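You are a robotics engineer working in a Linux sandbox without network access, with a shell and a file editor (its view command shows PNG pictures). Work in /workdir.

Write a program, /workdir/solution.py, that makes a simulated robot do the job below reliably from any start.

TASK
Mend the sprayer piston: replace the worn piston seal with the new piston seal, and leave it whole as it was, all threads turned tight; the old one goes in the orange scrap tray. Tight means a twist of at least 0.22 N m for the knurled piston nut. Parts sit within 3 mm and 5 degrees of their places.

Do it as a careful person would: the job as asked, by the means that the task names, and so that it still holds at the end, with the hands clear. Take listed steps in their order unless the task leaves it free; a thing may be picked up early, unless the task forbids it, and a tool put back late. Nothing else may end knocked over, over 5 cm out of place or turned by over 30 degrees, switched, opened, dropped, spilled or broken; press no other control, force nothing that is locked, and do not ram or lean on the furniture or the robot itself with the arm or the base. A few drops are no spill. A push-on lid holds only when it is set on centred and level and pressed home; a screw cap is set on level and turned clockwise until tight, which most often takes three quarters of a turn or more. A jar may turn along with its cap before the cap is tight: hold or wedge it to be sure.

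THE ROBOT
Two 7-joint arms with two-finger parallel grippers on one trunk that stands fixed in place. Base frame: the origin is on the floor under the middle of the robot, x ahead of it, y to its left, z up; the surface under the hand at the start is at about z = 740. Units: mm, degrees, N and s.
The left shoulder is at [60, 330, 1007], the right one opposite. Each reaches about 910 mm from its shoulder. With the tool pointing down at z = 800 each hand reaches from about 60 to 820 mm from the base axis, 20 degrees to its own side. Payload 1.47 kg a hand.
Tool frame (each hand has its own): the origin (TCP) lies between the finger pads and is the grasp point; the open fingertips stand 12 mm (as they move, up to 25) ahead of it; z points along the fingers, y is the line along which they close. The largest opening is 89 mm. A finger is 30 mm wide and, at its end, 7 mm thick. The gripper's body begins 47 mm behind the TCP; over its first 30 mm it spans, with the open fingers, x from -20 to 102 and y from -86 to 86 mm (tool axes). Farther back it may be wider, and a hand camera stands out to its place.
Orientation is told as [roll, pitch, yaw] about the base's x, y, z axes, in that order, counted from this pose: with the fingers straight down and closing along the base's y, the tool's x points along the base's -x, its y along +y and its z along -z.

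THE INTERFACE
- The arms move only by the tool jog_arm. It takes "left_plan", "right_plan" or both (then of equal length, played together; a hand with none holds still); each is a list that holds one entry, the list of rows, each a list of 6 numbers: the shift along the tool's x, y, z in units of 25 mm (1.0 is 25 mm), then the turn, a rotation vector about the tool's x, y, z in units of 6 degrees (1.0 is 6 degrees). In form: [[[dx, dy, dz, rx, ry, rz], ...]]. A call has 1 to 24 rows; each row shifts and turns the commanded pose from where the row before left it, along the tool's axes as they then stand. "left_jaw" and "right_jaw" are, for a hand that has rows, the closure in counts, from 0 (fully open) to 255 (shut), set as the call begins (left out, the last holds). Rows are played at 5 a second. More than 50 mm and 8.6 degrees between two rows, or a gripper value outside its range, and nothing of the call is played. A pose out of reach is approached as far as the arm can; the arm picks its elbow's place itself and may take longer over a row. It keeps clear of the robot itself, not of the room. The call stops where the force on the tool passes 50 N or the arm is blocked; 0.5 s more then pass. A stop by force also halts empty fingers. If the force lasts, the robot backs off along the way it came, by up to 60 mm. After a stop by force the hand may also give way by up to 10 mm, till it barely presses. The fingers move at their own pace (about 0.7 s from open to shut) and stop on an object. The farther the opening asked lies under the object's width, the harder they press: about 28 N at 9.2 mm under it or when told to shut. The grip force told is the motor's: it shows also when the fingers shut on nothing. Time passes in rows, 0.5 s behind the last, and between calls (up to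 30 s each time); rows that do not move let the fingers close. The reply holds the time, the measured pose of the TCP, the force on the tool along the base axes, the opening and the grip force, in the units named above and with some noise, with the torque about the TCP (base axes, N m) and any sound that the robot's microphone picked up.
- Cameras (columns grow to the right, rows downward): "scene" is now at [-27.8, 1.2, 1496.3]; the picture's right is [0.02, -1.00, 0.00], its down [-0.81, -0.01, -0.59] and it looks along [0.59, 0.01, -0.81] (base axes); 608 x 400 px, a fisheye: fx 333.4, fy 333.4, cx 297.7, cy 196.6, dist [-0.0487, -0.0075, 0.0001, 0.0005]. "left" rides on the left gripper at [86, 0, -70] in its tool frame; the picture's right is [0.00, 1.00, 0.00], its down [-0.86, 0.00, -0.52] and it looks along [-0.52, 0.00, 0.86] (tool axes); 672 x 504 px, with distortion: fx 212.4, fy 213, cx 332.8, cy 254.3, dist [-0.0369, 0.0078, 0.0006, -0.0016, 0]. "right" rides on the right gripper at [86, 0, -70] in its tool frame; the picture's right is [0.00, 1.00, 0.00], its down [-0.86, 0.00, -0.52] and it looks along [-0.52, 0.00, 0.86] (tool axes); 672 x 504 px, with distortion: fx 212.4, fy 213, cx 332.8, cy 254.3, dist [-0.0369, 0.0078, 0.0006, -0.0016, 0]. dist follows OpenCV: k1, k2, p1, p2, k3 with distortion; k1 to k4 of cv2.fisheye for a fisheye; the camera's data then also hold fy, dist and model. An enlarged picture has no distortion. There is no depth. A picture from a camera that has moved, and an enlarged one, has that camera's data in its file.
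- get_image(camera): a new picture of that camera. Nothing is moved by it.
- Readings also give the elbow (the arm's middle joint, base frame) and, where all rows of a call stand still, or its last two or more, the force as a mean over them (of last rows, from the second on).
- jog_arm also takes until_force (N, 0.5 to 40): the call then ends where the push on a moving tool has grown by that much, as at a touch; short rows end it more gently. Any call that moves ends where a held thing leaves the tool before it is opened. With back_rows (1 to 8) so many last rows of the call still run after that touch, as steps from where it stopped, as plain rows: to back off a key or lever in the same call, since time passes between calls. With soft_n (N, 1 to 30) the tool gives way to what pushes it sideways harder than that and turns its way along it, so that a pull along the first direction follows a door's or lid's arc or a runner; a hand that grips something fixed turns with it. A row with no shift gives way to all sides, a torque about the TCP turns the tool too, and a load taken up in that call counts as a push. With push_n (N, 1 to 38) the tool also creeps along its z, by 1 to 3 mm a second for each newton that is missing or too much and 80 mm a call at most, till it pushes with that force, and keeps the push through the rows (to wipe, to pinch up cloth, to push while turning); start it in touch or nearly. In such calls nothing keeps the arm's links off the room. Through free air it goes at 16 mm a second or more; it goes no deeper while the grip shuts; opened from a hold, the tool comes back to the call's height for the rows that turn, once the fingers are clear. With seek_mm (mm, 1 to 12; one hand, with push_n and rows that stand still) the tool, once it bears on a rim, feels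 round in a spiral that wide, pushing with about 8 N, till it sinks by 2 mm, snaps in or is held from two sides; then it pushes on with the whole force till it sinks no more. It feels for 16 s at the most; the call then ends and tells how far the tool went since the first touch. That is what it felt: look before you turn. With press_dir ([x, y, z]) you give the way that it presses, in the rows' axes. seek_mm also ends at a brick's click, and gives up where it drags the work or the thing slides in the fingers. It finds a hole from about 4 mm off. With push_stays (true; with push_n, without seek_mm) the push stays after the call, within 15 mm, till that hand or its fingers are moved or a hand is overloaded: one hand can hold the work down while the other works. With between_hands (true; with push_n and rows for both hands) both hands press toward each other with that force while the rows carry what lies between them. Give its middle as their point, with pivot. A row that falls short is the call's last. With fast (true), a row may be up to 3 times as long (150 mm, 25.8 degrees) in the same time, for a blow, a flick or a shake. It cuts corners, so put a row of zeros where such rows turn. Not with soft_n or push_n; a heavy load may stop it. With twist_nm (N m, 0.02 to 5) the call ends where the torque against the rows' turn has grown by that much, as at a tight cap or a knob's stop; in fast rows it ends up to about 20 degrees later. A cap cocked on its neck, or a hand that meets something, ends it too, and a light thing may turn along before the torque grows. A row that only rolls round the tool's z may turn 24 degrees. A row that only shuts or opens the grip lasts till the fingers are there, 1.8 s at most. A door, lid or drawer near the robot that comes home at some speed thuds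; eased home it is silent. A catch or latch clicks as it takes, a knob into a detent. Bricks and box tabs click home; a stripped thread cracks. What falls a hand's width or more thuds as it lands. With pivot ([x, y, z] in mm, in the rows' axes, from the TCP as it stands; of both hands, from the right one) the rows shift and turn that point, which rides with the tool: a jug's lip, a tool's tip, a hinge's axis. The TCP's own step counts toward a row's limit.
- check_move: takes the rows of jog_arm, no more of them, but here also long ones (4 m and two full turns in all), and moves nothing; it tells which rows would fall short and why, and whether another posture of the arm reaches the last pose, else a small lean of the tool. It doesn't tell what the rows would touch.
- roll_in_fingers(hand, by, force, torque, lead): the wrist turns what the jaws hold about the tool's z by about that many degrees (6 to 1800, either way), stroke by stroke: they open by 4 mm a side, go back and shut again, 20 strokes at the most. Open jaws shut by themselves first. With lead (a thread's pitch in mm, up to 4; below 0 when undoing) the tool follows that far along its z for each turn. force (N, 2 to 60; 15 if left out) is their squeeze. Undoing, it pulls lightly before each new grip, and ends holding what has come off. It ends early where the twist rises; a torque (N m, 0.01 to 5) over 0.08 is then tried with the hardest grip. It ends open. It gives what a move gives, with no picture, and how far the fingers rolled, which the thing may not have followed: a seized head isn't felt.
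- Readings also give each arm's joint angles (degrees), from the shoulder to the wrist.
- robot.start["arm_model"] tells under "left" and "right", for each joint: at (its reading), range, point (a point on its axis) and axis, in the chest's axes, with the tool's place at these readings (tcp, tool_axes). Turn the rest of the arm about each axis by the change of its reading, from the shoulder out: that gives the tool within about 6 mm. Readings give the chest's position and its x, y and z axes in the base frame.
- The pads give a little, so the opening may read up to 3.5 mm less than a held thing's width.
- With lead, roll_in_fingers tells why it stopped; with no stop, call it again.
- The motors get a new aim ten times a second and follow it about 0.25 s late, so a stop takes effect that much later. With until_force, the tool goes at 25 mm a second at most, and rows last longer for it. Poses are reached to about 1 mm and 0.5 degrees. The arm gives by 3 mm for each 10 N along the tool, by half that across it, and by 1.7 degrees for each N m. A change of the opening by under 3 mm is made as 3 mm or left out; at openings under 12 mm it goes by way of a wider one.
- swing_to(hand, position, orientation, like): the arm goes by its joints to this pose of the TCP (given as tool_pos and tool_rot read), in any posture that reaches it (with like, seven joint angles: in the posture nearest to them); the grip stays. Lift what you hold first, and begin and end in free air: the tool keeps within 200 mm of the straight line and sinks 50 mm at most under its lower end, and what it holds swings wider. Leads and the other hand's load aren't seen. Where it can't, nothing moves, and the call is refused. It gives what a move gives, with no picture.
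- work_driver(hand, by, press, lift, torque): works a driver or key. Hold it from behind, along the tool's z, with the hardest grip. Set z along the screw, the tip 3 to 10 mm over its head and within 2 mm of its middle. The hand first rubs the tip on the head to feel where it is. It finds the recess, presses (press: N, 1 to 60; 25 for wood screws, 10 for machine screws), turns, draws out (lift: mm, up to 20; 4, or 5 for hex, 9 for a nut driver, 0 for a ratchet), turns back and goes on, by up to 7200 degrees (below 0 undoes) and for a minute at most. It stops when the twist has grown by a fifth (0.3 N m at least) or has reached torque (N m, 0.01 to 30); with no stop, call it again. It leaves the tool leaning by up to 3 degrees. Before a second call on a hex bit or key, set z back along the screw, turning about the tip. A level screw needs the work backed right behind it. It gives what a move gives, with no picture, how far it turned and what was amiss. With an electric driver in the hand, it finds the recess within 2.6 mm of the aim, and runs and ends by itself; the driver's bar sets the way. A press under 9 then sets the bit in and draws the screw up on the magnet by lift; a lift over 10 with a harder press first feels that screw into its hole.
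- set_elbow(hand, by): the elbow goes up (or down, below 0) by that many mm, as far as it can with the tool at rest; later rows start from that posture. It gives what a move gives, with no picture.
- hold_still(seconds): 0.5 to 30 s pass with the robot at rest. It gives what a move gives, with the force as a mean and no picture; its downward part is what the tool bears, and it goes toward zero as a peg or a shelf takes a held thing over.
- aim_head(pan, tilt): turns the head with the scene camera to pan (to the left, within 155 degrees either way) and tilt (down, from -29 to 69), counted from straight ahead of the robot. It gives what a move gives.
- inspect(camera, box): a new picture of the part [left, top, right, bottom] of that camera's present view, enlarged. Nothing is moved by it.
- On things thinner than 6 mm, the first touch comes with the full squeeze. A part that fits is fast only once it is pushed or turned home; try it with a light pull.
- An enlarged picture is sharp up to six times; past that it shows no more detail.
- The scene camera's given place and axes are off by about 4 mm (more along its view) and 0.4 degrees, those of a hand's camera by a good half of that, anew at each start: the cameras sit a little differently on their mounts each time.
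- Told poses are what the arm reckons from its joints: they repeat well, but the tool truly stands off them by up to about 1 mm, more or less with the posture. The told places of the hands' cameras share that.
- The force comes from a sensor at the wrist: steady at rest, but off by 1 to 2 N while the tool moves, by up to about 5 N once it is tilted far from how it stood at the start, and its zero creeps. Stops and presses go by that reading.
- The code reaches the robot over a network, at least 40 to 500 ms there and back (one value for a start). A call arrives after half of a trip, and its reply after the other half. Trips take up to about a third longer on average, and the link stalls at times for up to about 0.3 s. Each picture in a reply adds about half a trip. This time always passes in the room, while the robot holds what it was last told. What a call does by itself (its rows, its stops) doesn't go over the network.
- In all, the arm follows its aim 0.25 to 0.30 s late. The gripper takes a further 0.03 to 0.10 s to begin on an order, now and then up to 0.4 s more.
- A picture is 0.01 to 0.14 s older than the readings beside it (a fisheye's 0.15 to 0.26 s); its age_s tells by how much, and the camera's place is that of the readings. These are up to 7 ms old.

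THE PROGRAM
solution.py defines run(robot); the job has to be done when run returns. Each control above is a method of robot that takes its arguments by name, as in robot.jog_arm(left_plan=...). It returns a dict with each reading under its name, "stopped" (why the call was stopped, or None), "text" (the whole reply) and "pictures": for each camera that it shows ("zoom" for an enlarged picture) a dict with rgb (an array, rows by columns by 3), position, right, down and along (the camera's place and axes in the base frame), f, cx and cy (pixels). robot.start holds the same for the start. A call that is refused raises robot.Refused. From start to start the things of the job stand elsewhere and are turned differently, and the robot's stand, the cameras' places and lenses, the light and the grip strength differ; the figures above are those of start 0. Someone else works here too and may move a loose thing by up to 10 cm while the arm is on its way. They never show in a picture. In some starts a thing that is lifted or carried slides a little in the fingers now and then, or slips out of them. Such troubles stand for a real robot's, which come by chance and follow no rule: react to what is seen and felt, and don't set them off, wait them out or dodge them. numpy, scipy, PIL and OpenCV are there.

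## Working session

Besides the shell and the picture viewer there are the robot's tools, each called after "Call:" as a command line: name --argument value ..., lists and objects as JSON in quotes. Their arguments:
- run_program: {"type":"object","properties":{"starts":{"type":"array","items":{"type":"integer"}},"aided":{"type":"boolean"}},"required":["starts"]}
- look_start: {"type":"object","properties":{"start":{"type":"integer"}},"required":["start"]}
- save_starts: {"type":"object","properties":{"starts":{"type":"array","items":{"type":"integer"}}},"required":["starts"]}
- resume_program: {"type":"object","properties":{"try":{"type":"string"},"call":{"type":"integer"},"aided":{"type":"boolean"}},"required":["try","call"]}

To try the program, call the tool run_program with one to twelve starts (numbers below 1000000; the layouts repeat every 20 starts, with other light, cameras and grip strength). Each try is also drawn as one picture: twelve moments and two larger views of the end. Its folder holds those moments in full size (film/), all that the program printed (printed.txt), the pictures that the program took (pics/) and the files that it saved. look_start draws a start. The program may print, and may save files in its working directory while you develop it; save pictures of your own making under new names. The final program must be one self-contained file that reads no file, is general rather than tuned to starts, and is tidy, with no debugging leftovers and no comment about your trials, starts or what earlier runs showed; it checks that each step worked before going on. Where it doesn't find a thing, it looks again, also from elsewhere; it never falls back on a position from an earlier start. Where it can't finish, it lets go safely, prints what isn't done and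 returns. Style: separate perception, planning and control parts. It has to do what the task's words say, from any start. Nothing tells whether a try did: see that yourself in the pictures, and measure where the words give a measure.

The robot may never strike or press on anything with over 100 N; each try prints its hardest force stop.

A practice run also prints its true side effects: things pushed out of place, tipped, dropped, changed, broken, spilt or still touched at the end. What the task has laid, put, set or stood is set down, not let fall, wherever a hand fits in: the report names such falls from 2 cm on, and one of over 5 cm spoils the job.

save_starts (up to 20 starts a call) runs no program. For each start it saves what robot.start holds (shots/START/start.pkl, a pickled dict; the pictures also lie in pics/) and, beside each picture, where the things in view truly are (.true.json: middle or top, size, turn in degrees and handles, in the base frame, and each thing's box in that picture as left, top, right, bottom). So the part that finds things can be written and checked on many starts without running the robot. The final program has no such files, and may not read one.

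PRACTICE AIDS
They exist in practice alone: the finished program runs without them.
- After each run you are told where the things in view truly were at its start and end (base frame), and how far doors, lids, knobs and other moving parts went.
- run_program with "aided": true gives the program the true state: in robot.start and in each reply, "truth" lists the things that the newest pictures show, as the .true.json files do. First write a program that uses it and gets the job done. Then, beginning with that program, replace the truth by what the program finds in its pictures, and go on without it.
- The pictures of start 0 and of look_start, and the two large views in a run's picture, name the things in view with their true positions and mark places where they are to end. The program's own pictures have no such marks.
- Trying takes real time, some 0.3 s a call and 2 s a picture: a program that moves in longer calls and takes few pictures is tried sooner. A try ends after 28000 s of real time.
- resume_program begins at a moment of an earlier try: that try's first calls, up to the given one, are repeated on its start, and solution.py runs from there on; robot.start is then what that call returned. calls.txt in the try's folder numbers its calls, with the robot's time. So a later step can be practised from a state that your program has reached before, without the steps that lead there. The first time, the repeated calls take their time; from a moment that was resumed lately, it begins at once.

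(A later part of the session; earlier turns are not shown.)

Call:
run_program --starts '[204,208,210,212,213,214,215,216,217,218,219,209]' --aided true

```text
start 204: the program ran to its end; ended at 599 s after 279 calls; force stops 0; side effects: none; picture: runs/022_start204/film.png
truly, at the start (base frame, mm): new piston seal middle [640.0, -2.0, 747.0], turned 136.0 degrees; blue packing ring middle [540.0, 20.0, 821.0], turned -90.0 degrees; leather packing ring middle [540.0, 20.0, 832.0], turned -90.0 degrees; blue packing ring middle [540.0, 20.0, 843.0], turned -90.0 degrees; brass gland middle [540.0, 20.0, 855.0], turned -90.0 degrees; knurled piston nut middle [540.0, 20.0, 875.0], turned -90.0 degrees; worn piston seal middle [540.0, 20.0, 809.0], turned -90.0 degrees; scrap top [568.0, -156.0, 744.0], turned 69.0 degrees; orange scrap tray middle [568.0, -156.0, 752.0], turned 69.0 degrees
truly, at the end (base frame, mm): new piston seal middle [540.0, 20.0, 809.0], turned 138.0 degrees; blue packing ring middle [540.0, 20.0, 821.0], turned -100.0 degrees; leather packing ring middle [540.0, 20.0, 832.0], turned -92.0 degrees; blue packing ring middle [540.0, 20.0, 843.0], turned -76.0 degrees; brass gland middle [540.0, 20.0, 855.0], turned -100.0 degrees; knurled piston nut middle [540.0, 20.0, 875.0], turned 133.0 degrees; worn piston seal middle [559.0, -146.0, 751.0], turned -141.0 degrees; scrap top [568.0, -156.0, 744.0], turned 69.0 degrees; door buffer middle [380.0, 435.0, 752.0], turned -90.0 degrees; arm cover middle [430.0, 406.0, 757.0], turned -90.0 degrees; hinge damper middle [427.0, 464.0, 762.0], turned -90.0 degrees; flange cover middle [477.0, 435.0, 755.0], turned -90.0 degrees; fittings board middle [505.0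, 435.0, 752.0], turned -90.0 degrees; white sample box right front ear middle [370.0, -541.0, 741.0], turned to -0.0 degrees (shut 90.0, open 0.0); white sample box inner wall middle [475.0, -490.0, 741.0], turned to 0.0 degrees (shut 90.0, open 0.0); white sample box wall top middle [475.0, -516.0, 741.0], turned to -0.0 degrees (shut 90.0, open 0.0)
truly, parts that move: white sample box right front ear turns from 90 (shut) to 0 (open) degrees: -0 at the start, -0 to -0 on the way, -0 at the end; white sample box inner wall turns from 90 (shut) to 0 (open) degrees: 0 at the start, 0 to 0 on the way, 0 at the end; white sample box wall top turns from 90 (shut) to 0 (open) degrees: -0 at the start, -0 to -0 on the way, -0 at the end; white sample box front wall turns from 90 (shut) to 0 (open) degrees: -0 at the start, -0 to -0 on the way, -0 at the end; white sample box left front ear turns from 90 (shut) to 0 (open) degrees: -0 at the start, -0 to -0 on the way, -0 at the end
The nut has borne a twist of 0.43 N m.
Stopped: Unfinished('the piston does not look whole'). Not done: check the finished piston; check that the worn seal is still in the tray.

start 208: the program ran to its end; ended at 618 s after 286 calls; force stops 0; side effects: none; picture: runs/022_start208/film.png
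truly, at the start (base frame, mm): new piston seal middle [430.0, -37.0, 747.0], turned 149.0 degrees; blue packing ring middle [540.0, 70.0, 821.0], turned -90.0 degrees; leather packing ring middle [540.0, 70.0, 832.0], turned -90.0 degrees; blue packing ring middle [540.0, 70.0, 843.0], turned -90.0 degrees; brass gland middle [540.0, 70.0, 855.0], turned -90.0 degrees; knurled piston nut middle [540.0, 70.0, 875.0], turned -90.0 degrees; worn piston seal middle [540.0, 70.0, 809.0], turned -90.0 degrees; scrap top [511.0, -159.0, 744.0], turned 89.0 degrees; leaflet middle [791.0, 95.0, 873.0], turned -107.0 degrees; orange scrap tray middle [511.0, -159.0, 752.0], turned 89.0 degrees; arm cover middle [430.0, 456.0, 757.0], turned -90.0 degrees
truly, at the end (base frame, mm): new piston seal middle [540.0, 71.0, 809.0], turned 166.0 degrees; blue packing ring middle [540.0, 70.0, 821.0], turned -108.0 degrees; leather packing ring middle [540.0, 70.0, 832.0], turned -71.0 degrees; blue packing ring middle [540.0, 70.0, 843.0], turned -96.0 degrees; brass gland middle [540.0, 70.0, 855.0], turned -105.0 degrees; knurled piston nut middle [540.0, 70.0, 875.0], turned 137.0 degrees; worn piston seal middle [510.0, -158.0, 751.0], turned -104.0 degrees; scrap top [511.0, -159.0, 744.0], turned 89.0 degrees; arm cover middle [430.0, 456.0, 757.0], turned -90.0 degrees; door buffer middle [380.0, 485.0, 752.0], turned -90.0 degrees; white sample box right front ear middle [370.0, -491.0, 741.0], turned to -0.0 degrees (shut 90.0, open 0.0); hinge damper middle [427.0, 514.0, 762.0], turned -90.0 degrees; white sample box inner wall middle [475.0, -439.0, 741.0], turned to 0.0 degrees (shut 90.0, open 0.0); flange cover middle [477.0, 485.0, 755.0], turned -90.0 degrees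; white sample box wall top middle [475.0, -466.0, 741.0], turned to -0.0 degrees (shut 90.0, open 0.0); white sample box front wall middle [475.0, -493.0, 741.0], turned to -0.0 degrees (shut 90.0, open 0.0)
truly, parts that move: white sample box right front ear turns from 90 (shut) to 0 (open) degrees: -0 at the start, -0 to -0 on the way, -0 at the end; white sample box inner wall turns from 90 (shut) to 0 (open) degrees: 0 at the start, 0 to 0 on the way, 0 at the end; white sample box wall top turns from 90 (shut) to 0 (open) degrees: -0 at the start, -0 to -0 on the way, -0 at the end; white sample box front wall turns from 90 (shut) to 0 (open) degrees: -0 at the start, -0 to -0 on the way, -0 at the end; white sample box left front ear turns from 90 (shut) to 0 (open) degrees: -0 at the start, -0 to -0 on the way, -0 at the end
The nut has borne a twist of 0.48 N m.
Stopped: Unfinished('the piston does not look whole'). Not done: check the finished piston; check that the worn seal is still in the tray.

start 210: the program ran to its end; ended at 588 s after 284 calls; force stops 0; side effects: none; picture: runs/022_start210/film.png
truly, at the start (base frame, mm): new piston seal middle [423.0, -63.0, 747.0], turned 109.0 degrees; blue packing ring middle [540.0, 70.0, 821.0], turned -90.0 degrees; leather packing ring middle [540.0, 70.0, 832.0], turned -90.0 degrees; blue packing ring middle [540.0, 70.0, 843.0], turned -90.0 degrees; brass gland middle [540.0, 70.0, 855.0], turned -90.0 degrees; knurled piston nut middle [540.0, 70.0, 875.0], turned -90.0 degrees; worn piston seal middle [540.0, 70.0, 809.0], turned -90.0 degrees; scrap top [533.0, -118.0, 744.0], turned 87.0 degrees; orange scrap tray middle [533.0, -118.0, 752.0], turned 87.0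 degrees
truly, at the end (base frame, mm): new piston seal middle [540.0, 70.0, 809.0], turned 120.0 degrees; blue packing ring middle [540.0, 70.0, 821.0], turned -105.0 degrees; leather packing ring middle [540.0, 70.0, 832.0], turned -108.0 degrees; blue packing ring middle [540.0, 70.0, 843.0], turned -94.0 degrees; brass gland middle [540.0, 70.0, 855.0], turned -105.0 degrees; knurled piston nut middle [540.0, 70.0, 875.0], turned 127.0 degrees; worn piston seal middle [532.0, -120.0, 751.0], turned -100.0 degrees; scrap top [533.0, -118.0, 744.0], turned 87.0 degrees; arm cover middle [430.0, 456.0, 757.0], turned -90.0 degrees; white sample box right front ear middle [370.0, -491.0, 741.0], turned to -0.0 degrees (shut 90.0, open 0.0); hinge damper middle [427.0, 514.0, 762.0], turned -90.0 degrees; white sample box inner wall middle [475.0, -440.0, 741.0], turned to 0.0 degrees (shut 90.0, open 0.0); flange cover middle [477.0, 485.0, 755.0], turned -90.0 degrees; white sample box wall top middle [475.0, -466.0, 741.0], turned to -0.0 degrees (shut 90.0, open 0.0); white sample box front wall middle [475.0, -493.0, 741.0], turned to -0.0 degrees (shut 90.0, open 0.0); fittings board middle [505.0, 485.0, 752.0], turned -90.0 degrees
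truly, parts that move: white sample box right front ear turns from 90 (shut) to 0 (open) degrees: -0 at the start, -0 to -0 on the way, -0 at the end; white sample box inner wall turns from 90 (shut) to 0 (open) degrees: 0 at the start, 0 to 0 on the way, 0 at the end; white sample box wall top turns from 90 (shut) to 0 (open) degrees: -0 at the start, -0 to -0 on the way, -0 at the end; white sample box front wall turns from 90 (shut) to 0 (open) degrees: -0 at the start, -0 to -0 on the way, -0 at the end; white sample box left front ear turns from 90 (shut) to 0 (open) degrees: -0 at the start, -0 to -0 on the way, -0 at the end
The nut has borne a twist of 0.47 N m.
The piston is whole on its new seal, the nut is tight and the worn seal is in the scrap tray.

start 212: the program ran to its end; ended at 680 s after 312 calls; force stops 0; side effects: none; picture: runs/022_start212/film.png
truly, at the start (base frame, mm): new piston seal middle [566.0, -19.0, 747.0], turned 73.0 degrees; blue packing ring middle [640.0, 20.0, 821.0], turned -90.0 degrees; leather packing ring middle [640.0, 20.0, 832.0], turned -90.0 degrees; blue packing ring middle [640.0, 20.0, 843.0], turned -90.0 degrees; brass gland middle [640.0, 20.0, 855.0], turned -90.0 degrees; knurled piston nut middle [640.0, 20.0, 875.0], turned -90.0 degrees; worn piston seal middle [640.0, 20.0, 809.0], turned -90.0 degrees; scrap top [636.0, -203.0, 744.0], turned -59.0 degrees
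truly, at the end (base frame, mm): new piston seal middle [640.0, 20.0, 809.0], turned 119.0 degrees; blue packing ring middle [640.0, 20.0, 821.0], turned -101.0 degrees; leather packing ring middle [640.0, 20.0, 832.0], turned -78.0 degrees; blue packing ring middle [640.0, 20.0, 843.0], turned -95.0 degrees; brass gland middle [640.0, 20.0, 855.0], turned -103.0 degrees; knurled piston nut middle [640.0, 20.0, 875.0], turned 138.0 degrees; worn piston seal middle [638.0, -203.0, 751.0], turned -158.0 degrees; scrap top [636.0, -203.0, 744.0], turned -59.0 degrees; door buffer middle [480.0, 435.0, 752.0], turned -90.0 degrees; arm cover middle [530.0, 406.0, 757.0], turned -90.0 degrees; hinge damper middle [527.0, 464.0, 762.0], turned -90.0 degrees; white sample box right front ear middle [470.0, -541.0, 741.0], turned to -0.0 degrees (shut 90.0, open 0.0); flange cover middle [577.0, 435.0, 755.0], turned -90.0 degrees
truly, parts that move: white sample box right front ear turns from 90 (shut) to 0 (open) degrees: -0 at the start, -0 to -0 on the way, -0 at the end; white sample box inner wall turns from 90 (shut) to 0 (open) degrees: 0 at the start, 0 to 0 on the way, 0 at the end; white sample box wall top turns from 90 (shut) to 0 (open) degrees: -0 at the start, -0 to -0 on the way, -0 at the end; white sample box front wall turns from 90 (shut) to 0 (open) degrees: -0 at the start, -0 to -0 on the way, -0 at the end; white sample box left front ear turns from 90 (shut) to 0 (open) degrees: -0 at the start, -0 to -0 on the way, -0 at the end
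The nut has borne a twist of 0.46 N m.
The piston is whole on its new seal, the nut is tight and the worn seal is in the scrap tray.

start 213: the program ran to its end; ended at 622 s after 284 calls; force stops 0; side effects: none; picture: runs/022_start213/film.png
truly, at the start (base frame, mm): new piston seal middle [412.0, 68.0, 747.0], turned -108.0 degrees; blue packing ring middle [540.0, 120.0, 821.0], turned -90.0 degrees; leather packing ring middle [540.0, 120.0, 832.0], turned -90.0 degrees; blue packing ring middle [540.0, 120.0, 843.0], turned -90.0 degrees; brass gland middle [540.0, 120.0, 855.0], turned -90.0 degrees; knurled piston nut middle [540.0, 120.0, 875.0], turned -90.0 degrees; worn piston seal middle [540.0, 120.0, 809.0], turned -90.0 degrees; scrap top [603.0, -62.0, 744.0], turned -119.0 degrees; orange scrap tray middle [603.0, -62.0, 752.0], turned -119.0 degrees
truly, at the end (base frame, mm): new piston seal middle [540.0, 120.0, 809.0], turned -95.0 degrees; blue packing ring middle [540.0, 120.0, 821.0], turned -110.0 degrees; leather packing ring middle [540.0, 120.0, 832.0], turned -99.0 degrees; blue packing ring middle [540.0, 120.0, 843.0], turned -39.0 degrees; brass gland middle [540.0, 120.0, 855.0], turned -105.0 degrees; knurled piston nut middle [540.0, 120.0, 875.0], turned 141.0 degrees; worn piston seal middle [601.0, -64.0, 751.0], turned -16.0 degrees; scrap top [603.0, -62.0, 744.0], turned -119.0 degrees; white sample box right front ear middle [370.0, -441.0, 741.0], turned to -0.0 degrees (shut 90.0, open 0.0); white sample box inner wall middle [475.0, -390.0, 741.0], turned to 0.0 degrees (shut 90.0, open 0.0); arm cover middle [430.0, 506.0, 757.0], turned -90.0 degrees; white sample box wall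 top middle [475.0, -416.0, 741.0], turned to -0.0 degrees (shut 90.0, open 0.0); door buffer middle [380.0, 535.0, 752.0], turned -90.0 degrees; white sample box front wall middle [475.0, -443.0, 741.0], turned to -0.0 degrees (shut 90.0, open 0.0); white sample box right side middle [370.0, -548.0, 741.0], turned to 0.0 degrees (shut 90.0, open 0.0); hinge damper middle [427.0, 564.0, 762.0], turned -90.0 degrees
truly, parts that move: white sample box right front ear turns from 90 (shut) to 0 (open) degrees: -0 at the start, -0 to -0 on the way, -0 at the end; white sample box inner wall turns from 90 (shut) to 0 (open) degrees: 0 at the start, 0 to 0 on the way, 0 at the end; white sample box wall top turns from 90 (shut) to 0 (open) degrees: -0 at the start, -0 to -0 on the way, -0 at the end; white sample box front wall turns from 90 (shut) to 0 (open) degrees: -0 at the start, -0 to -0 on the way, -0 at the end; white sample box right side turns from 90 (shut) to 0 (open) degrees: 0 at the start, 0 to 0 on the way, 0 at the end; white sample box left front ear turns from 90 (shut) to 0 (open) degrees: -0 at the start, -0 to -0 on the way, -0 at the end
The nut has borne a twist of 0.48 N m.
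Stopped: Unfinished('the piston does not look whole'). Not done: check the finished piston; check that the worn seal is still in the tray.

start 214: the program ran to its end; ended at 654 s after 291 calls; force stops 0; side effects: none; picture: runs/022_start214/film.png
truly, at the start (base frame, mm): new piston seal middle [586.0, -50.0, 747.0], turned 5.0 degrees; blue packing ring middle [540.0, 70.0, 821.0], turned -90.0 degrees; leather packing ring middle [540.0, 70.0, 832.0], turned -90.0 degrees; blue packing ring middle [540.0, 70.0, 843.0], turned -90.0 degrees; brass gland middle [540.0, 70.0, 855.0], turned -90.0 degrees; knurled piston nut middle [540.0, 70.0, 875.0], turned -90.0 degrees; worn piston seal middle [540.0, 70.0, 809.0], turned -90.0 degrees; scrap top [593.0, -163.0, 744.0], turned -106.0 degrees; arm cover middle [430.0, 456.0, 757.0], turned -90.0 degrees; orange scrap tray middle [593.0, -163.0, 752.0], turned -106.0 degrees; flange cover middle [477.0, 485.0, 755.0], turned -90.0 degrees; leaflet middle [814.0, 131.0, 873.0], turned -82.0 degrees; door buffer middle [380.0, 485.0, 752.0], turned -90.0 degrees
truly, at the end (base frame, mm): new piston seal middle [540.0, 70.0, 809.0], turned -3.0 degrees; blue packing ring middle [540.0, 70.0, 821.0], turned -76.0 degrees; leather packing ring middle [540.0, 70.0, 832.0], turned -96.0 degrees; blue packing ring middle [540.0, 70.0, 843.0], turned -76.0 degrees; brass gland middle [540.0, 70.0, 855.0], turned -103.0 degrees; knurled piston nut middle [540.0, 70.0, 875.0], turned 137.0 degrees; worn piston seal middle [589.0, -163.0, 751.0], turned -93.0 degrees; scrap top [593.0, -163.0, 744.0], turned -106.0 degrees; arm cover middle [430.0, 456.0, 757.0], turned -90.0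 degrees; door buffer middle [380.0, 485.0, 752.0], turned -90.0 degrees; white sample box right front ear middle [370.0, -491.0, 741.0], turned to -0.0 degrees (shut 90.0, open 0.0); hinge damper middle [427.0, 514.0, 762.0], turned -90.0 degrees; white sample box inner wall middle [475.0, -439.0, 741.0], turned to 0.0 degrees (shut 90.0, open 0.0); flange cover middle [477.0, 485.0, 755.0], turned -90.0 degrees; white sample box wall top middle [475.0, -466.0, 741.0], turned to -0.0 degrees (shut 90.0, open 0.0); white sample box front wall middle [475.0, -493.0, 741.0], turned to -0.0 degrees (shut 90.0, open 0.0)
truly, parts that move: white sample box right front ear turns from 90 (shut) to 0 (open) degrees: -0 at the start, -0 to -0 on the way, -0 at the end; white sample box inner wall turns from 90 (shut) to 0 (open) degrees: 0 at the start, 0 to 0 on the way, 0 at the end; white sample box wall top turns from 90 (shut) to 0 (open) degrees: -0 at the start, -0 to -0 on the way, -0 at the end; white sample box front wall turns from 90 (shut) to 0 (open) degrees: -0 at the start, -0 to -0 on the way, -0 at the end; white sample box left front ear turns from 90 (shut) to 0 (open) degrees: -0 at the start, -0 to -0 on the way, -0 at the end
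The nut has borne a twist of 0.50 N m.
The piston is whole on its new seal, the nut is tight and the worn seal is in the scrap tray.

start 215: the program ran to its end; ended at 579 s after 278 calls; force stops 0; side effects: none; picture: runs/022_start215/film.png
truly, at the start (base frame, mm): new piston seal middle [698.0, 108.0, 747.0], turned 6.0 degrees; blue packing ring middle [590.0, 120.0, 821.0], turned -90.0 degrees; leather packing ring middle [590.0, 120.0, 832.0], turned -90.0 degrees; blue packing ring middle [590.0, 120.0, 843.0], turned -90.0 degrees; brass gland middle [590.0, 120.0, 855.0], turned -90.0 degrees; knurled piston nut middle [590.0, 120.0, 875.0], turned -90.0 degrees; worn piston seal middle [590.0, 120.0, 809.0], turned -90.0 degrees; scrap top [543.0, -65.0, 744.0], turned -79.0 degrees; orange scrap tray middle [543.0, -65.0, 752.0], turned -79.0 degrees; white sample box inner wall middle [525.0, -389.0, 741.0], turned to 0.0 degrees (shut 90.0, open 0.0); white sample box wall top middle [525.0, -416.0, 741.0], turned to -0.0 degrees (shut 90.0, open 0.0); white sample box right front ear middle [420.0, -441.0, 741.0], turned to -0.0 degrees (shut 90.0, open 0.0); white sample box front wall middle [525.0, -443.0, 741.0], turned to -0.0 degrees (shut 90.0, open 0.0)
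truly, at the end (base frame, mm): new piston seal middle [590.0, 120.0, 809.0], turned 3.0 degrees; blue packing ring middle [590.0, 120.0, 821.0], turned -110.0 degrees; leather packing ring middle [590.0, 120.0, 832.0], turned -95.0 degrees; blue packing ring middle [590.0, 120.0, 843.0], turned -100.0 degrees; brass gland middle [590.0, 120.0, 855.0], turned -78.0 degrees; knurled piston nut middle [590.0, 120.0, 875.0], turned 139.0 degrees; worn piston seal middle [541.0, -67.0, 751.0], turned -102.0 degrees; scrap top [543.0, -65.0, 744.0], turned -79.0 degrees; white sample box right front ear middle [420.0, -441.0, 741.0], turned to -0.0 degrees (shut 90.0, open 0.0); door buffer middle [430.0, 535.0, 752.0], turned -90.0 degrees; arm cover middle [480.0, 506.0, 757.0], turned -90.0 degrees; white sample box inner wall middle [525.0, -389.0, 741.0], turned to 0.0 degrees (shut 90.0, open 0.0); white sample box wall top middle [525.0, -416.0, 741.0], turned to -0.0 degrees (shut 90.0, open 0.0); white sample box front wall middle [525.0, -443.0, 741.0], turned to -0.0 degrees (shut 90.0, open 0.0); white sample box right side middle [420.0, -548.0, 741.0], turned to 0.0 degrees (shut 90.0, open 0.0); hinge damper middle [477.0, 564.0, 762.0], turned -90.0 degrees
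truly, parts that move: white sample box inner wall turns from 90 (shut) to 0 (open) degrees: 0 at the start, 0 to 0 on the way, 0 at the end; white sample box wall top turns from 90 (shut) to 0 (open) degrees: -0 at the start, -0 to -0 on the way, -0 at the end; white sample box right front ear turns from 90 (shut) to 0 (open) degrees: -0 at the start, -0 to -0 on the way, -0 at the end; white sample box front wall turns from 90 (shut) to 0 (open) degrees: -0 at the start, -0 to -0 on the way, -0 at the end; white sample box right side turns from 90 (shut) to 0 (open) degrees: 0 at the start, 0 to 0 on the way, 0 at the end; white sample box left front ear turns from 90 (shut) to 0 (open) degrees: -0 at the start, -0 to -0 on the way, -0 at the end
The nut has borne a twist of 0.44 N m.
The piston is whole on its new seal, the nut is tight and the worn seal is in the scrap tray.

start 216: the program ran to its end; ended at 698 s after 329 calls; force stops 0; side effects: none; picture: runs/022_start216/film.png
truly, at the start (base frame, mm): new piston seal middle [444.0, -100.0, 747.0], turned -146.0 degrees; blue packing ring middle [540.0, -30.0, 821.0], turned -90.0 degrees; leather packing ring middle [540.0, -30.0, 832.0], turned -90.0 degrees; blue packing ring middle [540.0, -30.0, 843.0], turned -90.0 degrees; brass gland middle [540.0, -30.0, 855.0], turned -90.0 degrees; knurled piston nut middle [540.0, -30.0, 875.0], turned -90.0 degrees; worn piston seal middle [540.0, -30.0, 809.0], turned -90.0 degrees; scrap top [581.0, -203.0, 744.0], turned 88.0 degrees
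truly, at the end (base frame, mm): new piston seal middle [540.0, -30.0, 809.0], turned -134.0 degrees; blue packing ring middle [540.0, -30.0, 821.0], turned -75.0 degrees; leather packing ring middle [540.0, -30.0, 832.0], turned -102.0 degrees; blue packing ring middle [540.0, -30.0, 843.0], turned -17.0 degrees; brass gland middle [540.0, -30.0, 855.0], turned -104.0 degrees; knurled piston nut middle [540.0, -30.0, 875.0], turned 139.0 degrees; worn piston seal middle [586.0, -206.0, 751.0], turned -78.0 degrees; scrap top [581.0, -203.0, 744.0], turned 88.0 degrees; door buffer middle [380.0, 385.0, 752.0], turned -90.0 degrees; arm cover middle [430.0, 356.0, 757.0], turned -90.0 degrees; hinge damper middle [427.0, 414.0, 762.0], turned -90.0 degrees; flange cover middle [477.0, 385.0, 755.0], turned -90.0 degrees; fittings board middle [505.0, 385.0, 752.0], turned -90.0 degrees; yellow taped hinge middle [586.0, 385.0, 766.0], turned -90.0 degrees; white sample box inner wall middle [475.0, -540.0, 741.0], turned to 0.0 degrees (shut 90.0, open 0.0); white sample box right front ear middle [370.0, -591.0, 741.0], turned to -0.0 degrees (shut 90.0, open 0.0)
truly, parts that move: white sample box inner wall turns from 90 (shut) to 0 (open) degrees: 0 at the start, 0 to 0 on the way, 0 at the end; white sample box right front ear turns from 90 (shut) to 0 (open) degrees: -0 at the start, -0 to -0 on the way, -0 at the end; white sample box wall top turns from 90 (shut) to 0 (open) degrees: -0 at the start, -0 to -0 on the way, -0 at the end; white sample box front wall turns from 90 (shut) to 0 (open) degrees: -0 at the start, -0 to -0 on the way, -0 at the end
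The nut has borne a twist of 0.44 N m.
The piston is whole on its new seal, the nut is tight and the worn seal is in the scrap tray.

start 217: the program ran to its end; ended at 1023 s after 379 calls; force stops 0; side effects: ap nut on the floor; picture: runs/022_start217/film.png
truly, at the start (base frame, mm): new piston seal middle [550.0, 39.0, 747.0], turned -113.0 degrees; blue packing ring middle [640.0, 120.0, 821.0], turned -90.0 degrees; leather packing ring middle [640.0, 120.0, 832.0], turned -90.0 degrees; blue packing ring middle [640.0, 120.0, 843.0], turned -90.0 degrees; brass gland middle [640.0, 120.0, 855.0], turned -90.0 degrees; knurled piston nut middle [640.0, 120.0, 875.0], turned -90.0 degrees; worn piston seal middle [640.0, 120.0, 809.0], turned -90.0 degrees; scrap top [612.0, -95.0, 744.0], turned -71.0 degrees
truly, at the end (base frame, mm): brass gland middle [640.0, 120.0, 855.0], turned -99.0 degrees; worn piston seal middle [606.0, -91.0, 751.0], turned -144.0 degrees; scrap top [612.0, -95.0, 744.0], turned -71.0 degrees; orange scrap tray middle [612.0, -95.0, 752.0], turned -71.0 degrees; white sample box inner wall middle [575.0, -389.0, 741.0], turned to 0.0 degrees (shut 90.0, open 0.0); white sample box wall top middle [575.0, -416.0, 741.0], turned to -0.0 degrees (shut 90.0, open 0.0); white sample box front wall middle [575.0, -443.0, 741.0], turned to -0.0 degrees (shut 90.0, open 0.0); white sample box right front ear middle [470.0, -441.0, 741.0], turned to -0.0 degrees (shut 90.0, open 0.0); yellow sample block middle [750.0, -410.0, 749.0], turned -86.0 degrees; white sample box left front ear middle [680.0, -441.0, 741.0], turned to -0.0 degrees (shut 90.0, open 0.0); sprayer pump barrel middle [954.0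, -157.0, 815.0], turned -60.0 degrees; white sample box right side middle [470.0, -548.0, 741.0], turned to 0.0 degrees (shut 90.0, open 0.0)
truly, parts that move: white sample box right front ear turns from 90 (shut) to 0 (open) degrees: -0 at the start, -0 to -0 on the way, -0 at the end; white sample box right side turns from 90 (shut) to 0 (open) degrees: 0 at the start, 0 to 0 on the way, 0 at the end; white sample box inner wall turns from 90 (shut) to 0 (open) degrees: 0 at the start, 0 to 0 on the way, 0 at the end; white sample box wall top turns from 90 (shut) to 0 (open) degrees: -0 at the start, -0 to -0 on the way, -0 at the end; white sample box front wall turns from 90 (shut) to 0 (open) degrees: -0 at the start, -0 to -0 on the way, -0 at the end; white sample box left front ear turns from 90 (shut) to 0 (open) degrees: -0 at the start, -0 to -0 on the way, -0 at the end
Stopped: Unfinished('the left hand cannot get to [619. -76. 930.]'). Not done: start the nut on its thread; turn the nut tight; check the finished piston; check that the worn seal is still in the tray.
The hands are not clear: Unfinished('the left hand cannot get to [ 310.  330. 1100.]').

start 218: the program ran to its end; ended at 783 s after 312 calls; force stops 0; side effects: none; picture: runs/022_start218/film.png
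truly, at the start (base frame, mm): new piston seal middle [580.0, -201.0, 747.0], turned 62.0 degrees; blue packing ring middle [690.0, 70.0, 821.0], turned -90.0 degrees; leather packing ring middle [690.0, 70.0, 832.0], turned -90.0 degrees; blue packing ring middle [690.0, 70.0, 843.0], turned -90.0 degrees; brass gland middle [690.0, 70.0, 855.0], turned -90.0 degrees; knurled piston nut middle [690.0, 70.0, 875.0], turned -90.0 degrees; worn piston seal middle [690.0, 70.0, 809.0], turned -90.0 degrees; scrap top [736.0, -143.0, 744.0], turned -123.0 degrees
truly, at the end (base frame, mm): new piston seal middle [690.0, 70.0, 809.0], turned 78.0 degrees; blue packing ring middle [690.0, 70.0, 821.0], turned -105.0 degrees; leather packing ring middle [690.0, 70.0, 832.0], turned -127.0 degrees; blue packing ring middle [690.0, 70.0, 843.0], turned -99.0 degrees; brass gland middle [690.0, 70.0, 855.0], turned -80.0 degrees; knurled piston nut middle [690.0, 70.0, 875.0], turned 141.0 degrees; worn piston seal middle [725.0, -147.0, 751.0], turned -117.0 degrees; scrap top [735.0, -142.0, 744.0], turned -123.0 degrees; door buffer middle [530.0, 485.0, 752.0], turned -90.0 degrees; white sample box right front ear middle [520.0, -491.0, 741.0], turned to -0.0 degrees (shut 90.0, open 0.0)
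truly, parts that move: white sample box right front ear turns from 90 (shut) to 0 (open) degrees: -0 at the start, -0 to -0 on the way, -0 at the end; white sample box inner wall turns from 90 (shut) to 0 (open) degrees: 0 at the start, 0 to 0 on the way, 0 at the end; white sample box wall top turns from 90 (shut) to 0 (open) degrees: -0 at the start, -0 to -0 on the way, -0 at the end; white sample box front wall turns from 90 (shut) to 0 (open) degrees: -0 at the start, -0 to -0 on the way, -0 at the end; white sample box left front ear turns from 90 (shut) to 0 (open) degrees: -0 at the start, -0 to -0 on the way, -0 at the end
The nut has borne a twist of 0.38 N m.
The piston is whole on its new seal, the nut is tight and the worn seal is in the scrap tray.

start 219: the program ran to its end; ended at 560 s after 271 calls; force stops 0; side effects: none; picture: runs/022_start219/film.png
truly, at the start (base frame, mm): new piston seal middle [392.0, -150.0, 747.0], turned -59.0 degrees; blue packing ring middle [490.0, 70.0, 821.0], turned -90.0 degrees; leather packing ring middle [490.0, 70.0, 832.0], turned -90.0 degrees; blue packing ring middle [490.0, 70.0, 843.0], turned -90.0 degrees; brass gland middle [490.0, 70.0, 855.0], turned -90.0 degrees; knurled piston nut middle [490.0, 70.0, 875.0], turned -90.0 degrees; worn piston seal middle [490.0, 70.0, 809.0], turned -90.0 degrees; scrap top [516.0, -115.0, 744.0], turned -141.0 degrees; orange scrap tray middle [516.0, -115.0, 752.0], turned -141.0 degrees
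truly, at the end (base frame, mm): new piston seal middle [490.0, 70.0, 809.0], turned -36.0 degrees; blue packing ring middle [490.0, 70.0, 821.0], turned -116.0 degrees; leather packing ring middle [490.0, 70.0, 832.0], turned -103.0 degrees; blue packing ring middle [490.0, 70.0, 843.0], turned -75.0 degrees; brass gland middle [490.0, 70.0, 855.0], turned -105.0 degrees; knurled piston nut middle [490.0, 70.0, 875.0], turned 134.0 degrees; worn piston seal middle [519.0, -113.0, 751.0], turned -28.0 degrees; scrap top [516.0, -115.0, 744.0], turned -141.0 degrees; arm cover middle [380.0, 456.0, 757.0], turned -90.0 degrees; door buffer middle [330.0, 485.0, 752.0], turned -90.0 degrees; hinge damper middle [377.0, 514.0, 762.0], turned -90.0 degrees; white sample box inner wall middle [425.0, -439.0, 741.0], turned to 0.0 degrees (shut 90.0, open 0.0); white sample box right front ear middle [320.0, -491.0, 741.0], turned to -0.0 degrees (shut 90.0, open 0.0); flange cover middle [427.0, 485.0, 755.0], turned -90.0 degrees; white sample box wall top middle [425.0, -466.0, 741.0], turned to -0.0 degrees (shut 90.0, open 0.0); white sample box front wall middle [425.0, -493.0, 741.0], turned to -0.0 degrees (shut 90.0, open 0.0)
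truly, parts that move: white sample box inner wall turns from 90 (shut) to 0 (open) degrees: 0 at the start, 0 to 0 on the way, 0 at the end; white sample box right front ear turns from 90 (shut) to 0 (open) degrees: -0 at the start, -0 to -0 on the way, -0 at the end; white sample box wall top turns from 90 (shut) to 0 (open) degrees: -0 at the start, -0 to -0 on the way, -0 at the end; white sample box front wall turns from 90 (shut) to 0 (open) degrees: -0 at the start, -0 to -0 on the way, -0 at the end; white sample box right side turns from 90 (shut) to 0 (open) degrees: 0 at the start, 0 to 0 on the way, 0 at the end; white sample box left front ear turns from 90 (shut) to 0 (open) degrees: -0 at the start, -0 to -0 on the way, -0 at the end
The nut has borne a twist of 0.45 N m.
Stopped: Unfinished('the piston does not look whole'). Not done: check the finished piston; check that the worn seal is still in the tray.

start 209: the program ran to its end; ended at 636 s after 289 calls; force stops 0; side effects: none; picture: runs/022_start209/film.png
truly, at the start (base frame, mm): new piston seal middle [491.0, -51.0, 747.0], turned 125.0 degrees; blue packing ring middle [640.0, 70.0, 821.0], turned -90.0 degrees; leather packing ring middle [640.0, 70.0, 832.0], turned -90.0 degrees; blue packing ring middle [640.0, 70.0, 843.0], turned -90.0 degrees; brass gland middle [640.0, 70.0, 855.0], turned -90.0 degrees; knurled piston nut middle [640.0, 70.0, 875.0], turned -90.0 degrees; worn piston seal middle [640.0, 70.0, 809.0], turned -90.0 degrees; scrap top [505.0, -188.0, 744.0], turned -6.0 degrees; orange scrap tray middle [505.0, -188.0, 752.0], turned -6.0 degrees
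truly, at the end (base frame, mm): new piston seal middle [640.0, 70.0, 809.0], turned 143.0 degrees; blue packing ring middle [640.0, 70.0, 821.0], turned -105.0 degrees; leather packing ring middle [640.0, 70.0, 832.0], turned -75.0 degrees; blue packing ring middle [640.0, 70.0, 843.0], turned -63.0 degrees; brass gland middle [640.0, 70.0, 855.0], turned -100.0 degrees; knurled piston nut middle [640.0, 70.0, 875.0], turned 141.0 degrees; worn piston seal middle [503.0, -189.0, 751.0], turned -80.0 degrees; scrap top [505.0, -188.0, 744.0], turned -6.0 degrees; white sample box right front ear middle [470.0, -491.0, 741.0], turned to -0.0 degrees (shut 90.0, open 0.0); arm cover middle [530.0, 456.0, 757.0], turned -90.0 degrees; orange scrap tray middle [505.0, -188.0, 752.0], turned -6.0 degrees; hinge damper middle [527.0, 514.0, 762.0], turned -90.0 degrees
truly, parts that move: white sample box right front ear turns from 90 (shut) to 0 (open) degrees: -0 at the start, -0 to -0 on the way, -0 at the end; white sample box inner wall turns from 90 (shut) to 0 (open) degrees: 0 at the start, 0 to 0 on the way, 0 at the end; white sample box wall top turns from 90 (shut) to 0 (open) degrees: -0 at the start, -0 to -0 on the way, -0 at the end; white sample box front wall turns from 90 (shut) to 0 (open) degrees: -0 at the start, -0 to -0 on the way, -0 at the end; white sample box left front ear turns from 90 (shut) to 0 (open) degrees: -0 at the start, -0 to -0 on the way, -0 at the end; white sample box right side turns from 90 (shut) to 0 (open) degrees: 0 at the start, 0 to 0 on the way, 0 at the end
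The nut has borne a twist of 0.47 N m.
The piston is whole on its new seal, the nut is tight and the worn seal is in the scrap tray.
```

```bash
cd /workdir; python3 digest.py 022 | cut -c1-330; grep -n "left the tool" runs/022_*/log.txt | cut -c1-230; for s in 204 208 210; do grep -B2 -A2 "check_piston/look" runs/022_start$s/log.txt | cut -c1-200; done
```

```text
022_start204 maxF 7 37 take_off/unscrew/comes_along j1 -8 48 j7 -143 140 looks 0 search 3 parks 5 bad 0 wring 1 ['889.6'] [541.2  18.7]
     ! 152 335.2 fit/slide_on l [538.3, 17.9, 842.1] [0.0, -0.1, 37.2] F [0.1, 0.2, 0.4] Tz 0.02 w 42.8 27.0 j 14 -101 push=10 seek=4 stopped in row 4 (left hand): it sank and bears again, or is held from two sides; the commanded pose is now th the left too
     ! 167 364.8 fit/slide_on l [538.9, 18.1, 853.2] [-0.1, -0.2, 37.3] F [-0.1, 0.1, 0.1] Tz 0.01 w 43.1 26.5 j 13 -101 push=10 seek=4 stopped in row 4 (left hand): it sank and bears again, or is held from two sides; the commanded pose is now th the left t
     ! 183 401.5 fit/slide_on l [538.1, 17.9, 864.4] [-0.2, -1.3, 37.3] F [-0.3, 1.0, 0.1] Tz 0.0 w 43.5 27.5 j 12 -100 push=10 seek=4 stopped in row 4 (left hand): it sank and bears again, or is held from two sides; the commanded pose is now th the left to
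022_start208 maxF 8 160 slide_on/feel j1 14 74 j7 -138 143 looks 0 search 1 parks 6 bad 0 wring 1 ['889.0'] [539.2  70.1]
     ! 71 175.8 park/lay_down/feel l [375.2, 176.8, 775.7] [0.2, 0.2, 39.0] F [0.1, 0.2, 0.4] Tz 0.0 w 32.3 0.0 j 47 -116 until=4 stopped in row 5 (left hand): the held thing left the tool
022_start209 maxF 12 132 fit/slide_on j1 14 77 j7 -140 130 looks 0 search 0 parks 5 bad 0 wring 1 ['889.2', '889.4'] [639.4  69.9]
     ! 132 313.9 fit/slide_on l [637.4, 67.9, 831.2] [0.1, -1.1, 43.9] F [-0.9, 2.4, 11.7] Tz 0.03 w 43.1 27.0 j 26 -111 push=10 seek=4  the left tool went since the first touch: [-1.0, -0.1, -2.1]
022_start210 maxF 6 171 slide_on/feel j1 13 74 j7 -157 143 looks 0 search 1 parks 5 bad 0 wring 1 ['889.5', '889.3'] [539.7  69.2]
     ! 80 184.9 park/travel/move l [372.3, 18.8, 928.6] [-0.3, -0.1, 40.2] F [0.3, -0.2, -0.3] Tz -0.01 w 32.0 0.1 j 54 -94 stopped in row 4 (left hand): the held thing left the tool heard: thud
022_start212 maxF 10 196 fit/slide_on j1 6 76 j7 -149 129 looks 0 search 2 parks 6 bad 0 wring 1 ['889.2', '889.1'] [640.1  19.1]
     ! 53 140.2 park/travel/move l [604.4, 145.2, 929.5] [-0.2, 0.3, 41.8] F [-0.1, 0.1, 0.2] Tz 0.0 w 32.4 0.0 j 22 -121 stopped in row 4 (left hand): the held thing left the tool heard: thud
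     ! 132 296.0 travel/move r [506.3, -136.1, 929.9] [-0.2, 0.1, -61.0] F [0.1, 0.3, 0.2] Tz 0.0 w 32.0 0.1 j 23 -96 stopped in row 8 (right hand): the held thing left the tool heard: thud
     ! 196 442.5 fit/slide_on l [637.1, 17.1, 852.0] [0.1, -1.6, 41.6] F [3.4, 3.0, 8.7] Tz 0.0 w 44.0 26.8 j 30 -109 push=10 seek=4  the left tool went since the first touch: [-1.0, -0.2, -1.3]
022_start213 maxF 6 33 take_off/unscrew/comes_along j1 13 65 j7 -141 145 looks 0 search 0 parks 5 bad 0 wring 1 ['889.1'] [540.3 119.6]
     ! 127 290.8 fit/slide_on l [537.6, 117.2, 833.7] [0.3, -0.1, 46.6] F [-0.3, 0.5, -0.4] Tz 0.01 w 43.7 26.8 j 39 -115 push=10 seek=4 stopped in row 4 (left hand): it sank and bears again, or is held from two sides; the commanded pose is now th the left 
     ! 159 368.4 fit/slide_on l [537.7, 118.1, 853.0] [0.2, -1.3, 46.1] F [0.0, 0.6, -0.1] Tz 0.01 w 43.7 27.8 j 38 -112 push=10 seek=4 stopped in row 4 (left hand): it sank and bears again, or is held from two sides; the commanded pose is now th the left t
022_start214 maxF 8 33 take_off/unscrew/comes_along j1 2 64 j7 -136 144 looks 0 search 0 parks 6 bad 0 wring 1 ['889.1', '889.0'] [539.3  70.3]
022_start215 maxF 7 266 tighten/wring j1 13 67 j7 -138 143 looks 0 search 0 parks 5 bad 0 wring 1 ['889.2', '889.3'] [590.3 120. ]
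022_start216 maxF 6 242 slide_on/feel j1 3 75 j7 -141 138 looks 0 search 1 parks 7 bad 0 wring 1 ['889.1', '889.1'] [540.4 -30.6]
     ! 174 397.0 fit/slide_on l [537.3, -32.0, 852.9] [0.0, -1.3, 32.4] F [0.6, -0.9, 5.7] Tz -0.02 w 42.4 27.7 j 28 -105 push=10 seek=4  the left tool went since the first touch: [-0.6, 0.0, -0.9]
     ! 199 444.9 travel/move l [536.7, -31.8, 929.4] [0.3, -0.1, 33.2] F [0.2, -0.5, -1.0] Tz 0.01 w 32.9 0.1 j 24 -104 stopped in row 9 (left hand): the held thing left the tool heard: thud
022_start217 maxF 7 31 take_off/unscrew/comes_along j1 -31 75 j7 -149 129 looks 0 search 12 parks 17 bad 0 wring 0 ['889.0'] [639.8 119.5]
     ! 193 451.1 travel/move l [638.8, 120.0, 929.5] [0.4, 0.1, 50.0] F [-0.6, -0.1, 0.5] Tz 0.01 w 24.4 0.1 j 22 -111 stopped in row 7 (left hand): the held thing left the tool heard: thud
     ! 324 758.9 lay_down/travel/move l [454.3, 277.3, 929.3] [0.1, 0.1, 127.6] F [-0.8, 0.3, 0.7] Tz -0.01 w 25.2 0.1 j 5 -45 stopped in row 12 (left hand): the held thing left the tool
     ! 325 760.8 fit/find_dropped/release l [454.3, 277.2, 929.3] [0.1, 0.1, 127.6] F [-0.6, 0.5, 0.4] Tz -0.01 w 61.9 0.0 j 5 -45  heard: thud, thud
     ! 325 760.8 fit/find_dropped/release l [454.3, 277.2, 929.3] [0.1, 0.1, 127.6] F [-0.6, 0.5, 0.4] Tz -0.01 w 61.9 0.0 j 5 -45  heard: thud, thud
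     ! 373 1011.7 search_views/travel/move l [621.9, -72.4, 930.9] [0.5, -13.7, -136.7] F [-0.4, 0.7, 0.1] Tz 0.01 w 55.2 0.0 j 30 76  left hand out of reach, approached as far as the arm can: row 6 (row 6: the arm is stretched; short by 1.0 mm and 8.0 degr
     ! 375 1014.8 search_views/travel/move l [621.6, -70.9, 932.0] [5.9, -7.9, -176.3] F [-0.5, 1.0, -0.4] Tz 0.02 w 55.2 0.1 j 29 40 until=15  left hand out of reach, approached as far as the arm can: row 1 (row 1: the arm is stretched; short by 1.0 mm and
     ! 377 1017.5 rest/travel/move l [619.7, -70.5, 930.9] [5.2, -7.9, -176.5] F [0.1, 0.8, 0.4] Tz 0.0 w 55.2 0.0 j 29 40  left hand out of reach, approached as far as the arm can: row 1 (row 1: the arm is stretched; short by 1.0 mm and 5.0 degrees)
     ! 378 1018.6 rest/travel/move l [619.9, -70.2, 930.9] [5.2, -7.9, -176.4] F [-0.2, 0.9, 0.3] Tz 0.0 w 55.2 0.1 j 29 40 until=15  left hand out of reach, approached as far as the arm can: row 1 (row 1: the arm is stretched; short by 1.0 mm and 5.0 degre
022_start218 maxF 6 152 slide_on/feel j1 -3 68 j7 -140 127 looks 0 search 0 parks 7 bad 0 wring 1 ['888.6', '888.6'] [689.2  69.1]
     ! 208 532.2 fit/slide_on l [687.3, 67.4, 864.9] [-0.1, 0.1, 47.7] F [0.0, 0.3, 0.3] Tz 0.03 w 43.9 27.5 j 17 -106 push=10 seek=4 stopped in row 4 (left hand): it sank and bears again, or is held from two sides; the commanded pose is now th the left too
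022_start219 maxF 7 175 slide_on/feel j1 14 56 j7 -145 142 looks 0 search 0 parks 5 bad 0 wring 1 ['889.1'] [490.   70.4]
runs/022_start208/log.txt:96:71 175.8 park/lay_down/feel l [375.2, 176.8, 775.7] [0.2, 0.2, 39.0] F [0.1, 0.2, 0.4] Tz 0.0 w 32.3 0.0 j 47 -116 until=4 stopped in row 5 (left hand): the held thing left the tool; the commanded pose
runs/022_start210/log.txt:108:80 184.9 park/travel/move l [372.3, 18.8, 928.6] [-0.3, -0.1, 40.2] F [0.3, -0.2, -0.3] Tz -0.01 w 32.0 0.1 j 54 -94 stopped in row 4 (left hand): the held thing left the tool; the commanded pose is n
runs/022_start212/log.txt:71:53 140.2 park/travel/move l [604.4, 145.2, 929.5] [-0.2, 0.3, 41.8] F [-0.1, 0.1, 0.2] Tz 0.0 w 32.4 0.0 j 22 -121 stopped in row 4 (left hand): the held thing left the tool; the commanded pose is now 
runs/022_start212/log.txt:183:132 296.0 travel/move r [506.3, -136.1, 929.9] [-0.2, 0.1, -61.0] F [0.1, 0.3, 0.2] Tz 0.0 w 32.0 0.1 j 23 -96 stopped in row 8 (right hand): the held thing left the tool; the commanded pose is now th
runs/022_start216/log.txt:295:199 444.9 travel/move l [536.7, -31.8, 929.4] [0.3, -0.1, 33.2] F [0.2, -0.5, -1.0] Tz 0.01 w 32.9 0.1 j 24 -104 stopped in row 9 (left hand): the held thing left the tool; the commanded pose is now t
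runs/022_start217/log.txt:294:193 451.1 travel/move l [638.8, 120.0, 929.5] [0.4, 0.1, 50.0] F [-0.6, -0.1, 0.5] Tz 0.01 w 24.4 0.1 j 22 -111 stopped in row 7 (left hand): the held thing left the tool; the commanded pose is now th
runs/022_start217/log.txt:512:324 758.9 lay_down/travel/move l [454.3, 277.3, 929.3] [0.1, 0.1, 127.6] F [-0.8, 0.3, 0.7] Tz -0.01 w 25.2 0.1 j 5 -45 stopped in row 12 (left hand): the held thing left the tool; the commanded pose 
274 591.6 check_piston/travel/move l [541.1, 18.4, 945.3] [-0.3, 0.1, 44.6] F [0.0, 0.0, -0.5] Tz 0.01 w 60.4 0.0 j 10 -96 
275 592.5 check_piston/travel/move l [541.3, 18.5, 946.1] [-0.3, 0.1, 36.8] F [0.2, -0.1, -0.6] Tz 0.0 w 60.4 0.1 j 10 -103 
276 None get_image left check_piston/look
      TRUE new p[540, 20, 809] t0 blue [540, 20, 821] t0 leath[540, 20, 832] t0 blue [540, 20, 843] t0 brass[540, 20, 855] t0 knurl[540, 20, 875] t0 worn [559, -146, 751] t0 orang[568, -156, 752] t0
   >> find ['piston']
281 611.1 check_piston/travel/move l [539.3, 70.6, 946.0] [0.0, 0.0, 49.2] F [-0.6, 0.5, -0.3] Tz 0.0 w 60.4 0.2 j 41 -105 
282 612.1 check_piston/travel/move l [539.4, 70.2, 947.1] [0.1, 0.0, 41.6] F [-0.1, 0.5, -0.3] Tz 0.01 w 60.4 0.1 j 40 -113 
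283 None get_image left check_piston/look
      TRUE new p[540, 71, 809] t0 blue [540, 70, 821] t0 leath[540, 70, 832] t0 blue [540, 70, 843] t0 brass[540, 70, 855] t0 knurl[540, 70, 875] t0 worn [510, -158, 751] t0 orang[511, -159, 752] t0
   >> find ['piston']
274 572.5 check_piston/travel/move l [540.2, 70.2, 945.7] [0.0, -0.1, 49.8] F [-0.2, -0.9, 0.4] Tz -0.02 w 60.5 0.0 j 38 -104 
275 573.3 check_piston/travel/move l [540.5, 69.6, 946.8] [0.0, -0.2, 41.8] F [-0.2, -0.5, 0.4] Tz -0.02 w 60.5 0.0 j 40 -112 
276 None get_image left check_piston/look
      TRUE new p[540, 70, 809] t0 blue [540, 70, 821] t0 leath[540, 70, 832] t0 blue [540, 70, 843] t0 brass[540, 70, 855] t0 knurl[540, 70, 875] t0 worn [532, -120, 751] t0 orang[533, -118, 752] t0
   >> find ['piston', '[539.2  68.6 740.5] e0.73 c0.86 tilt0.0']
```

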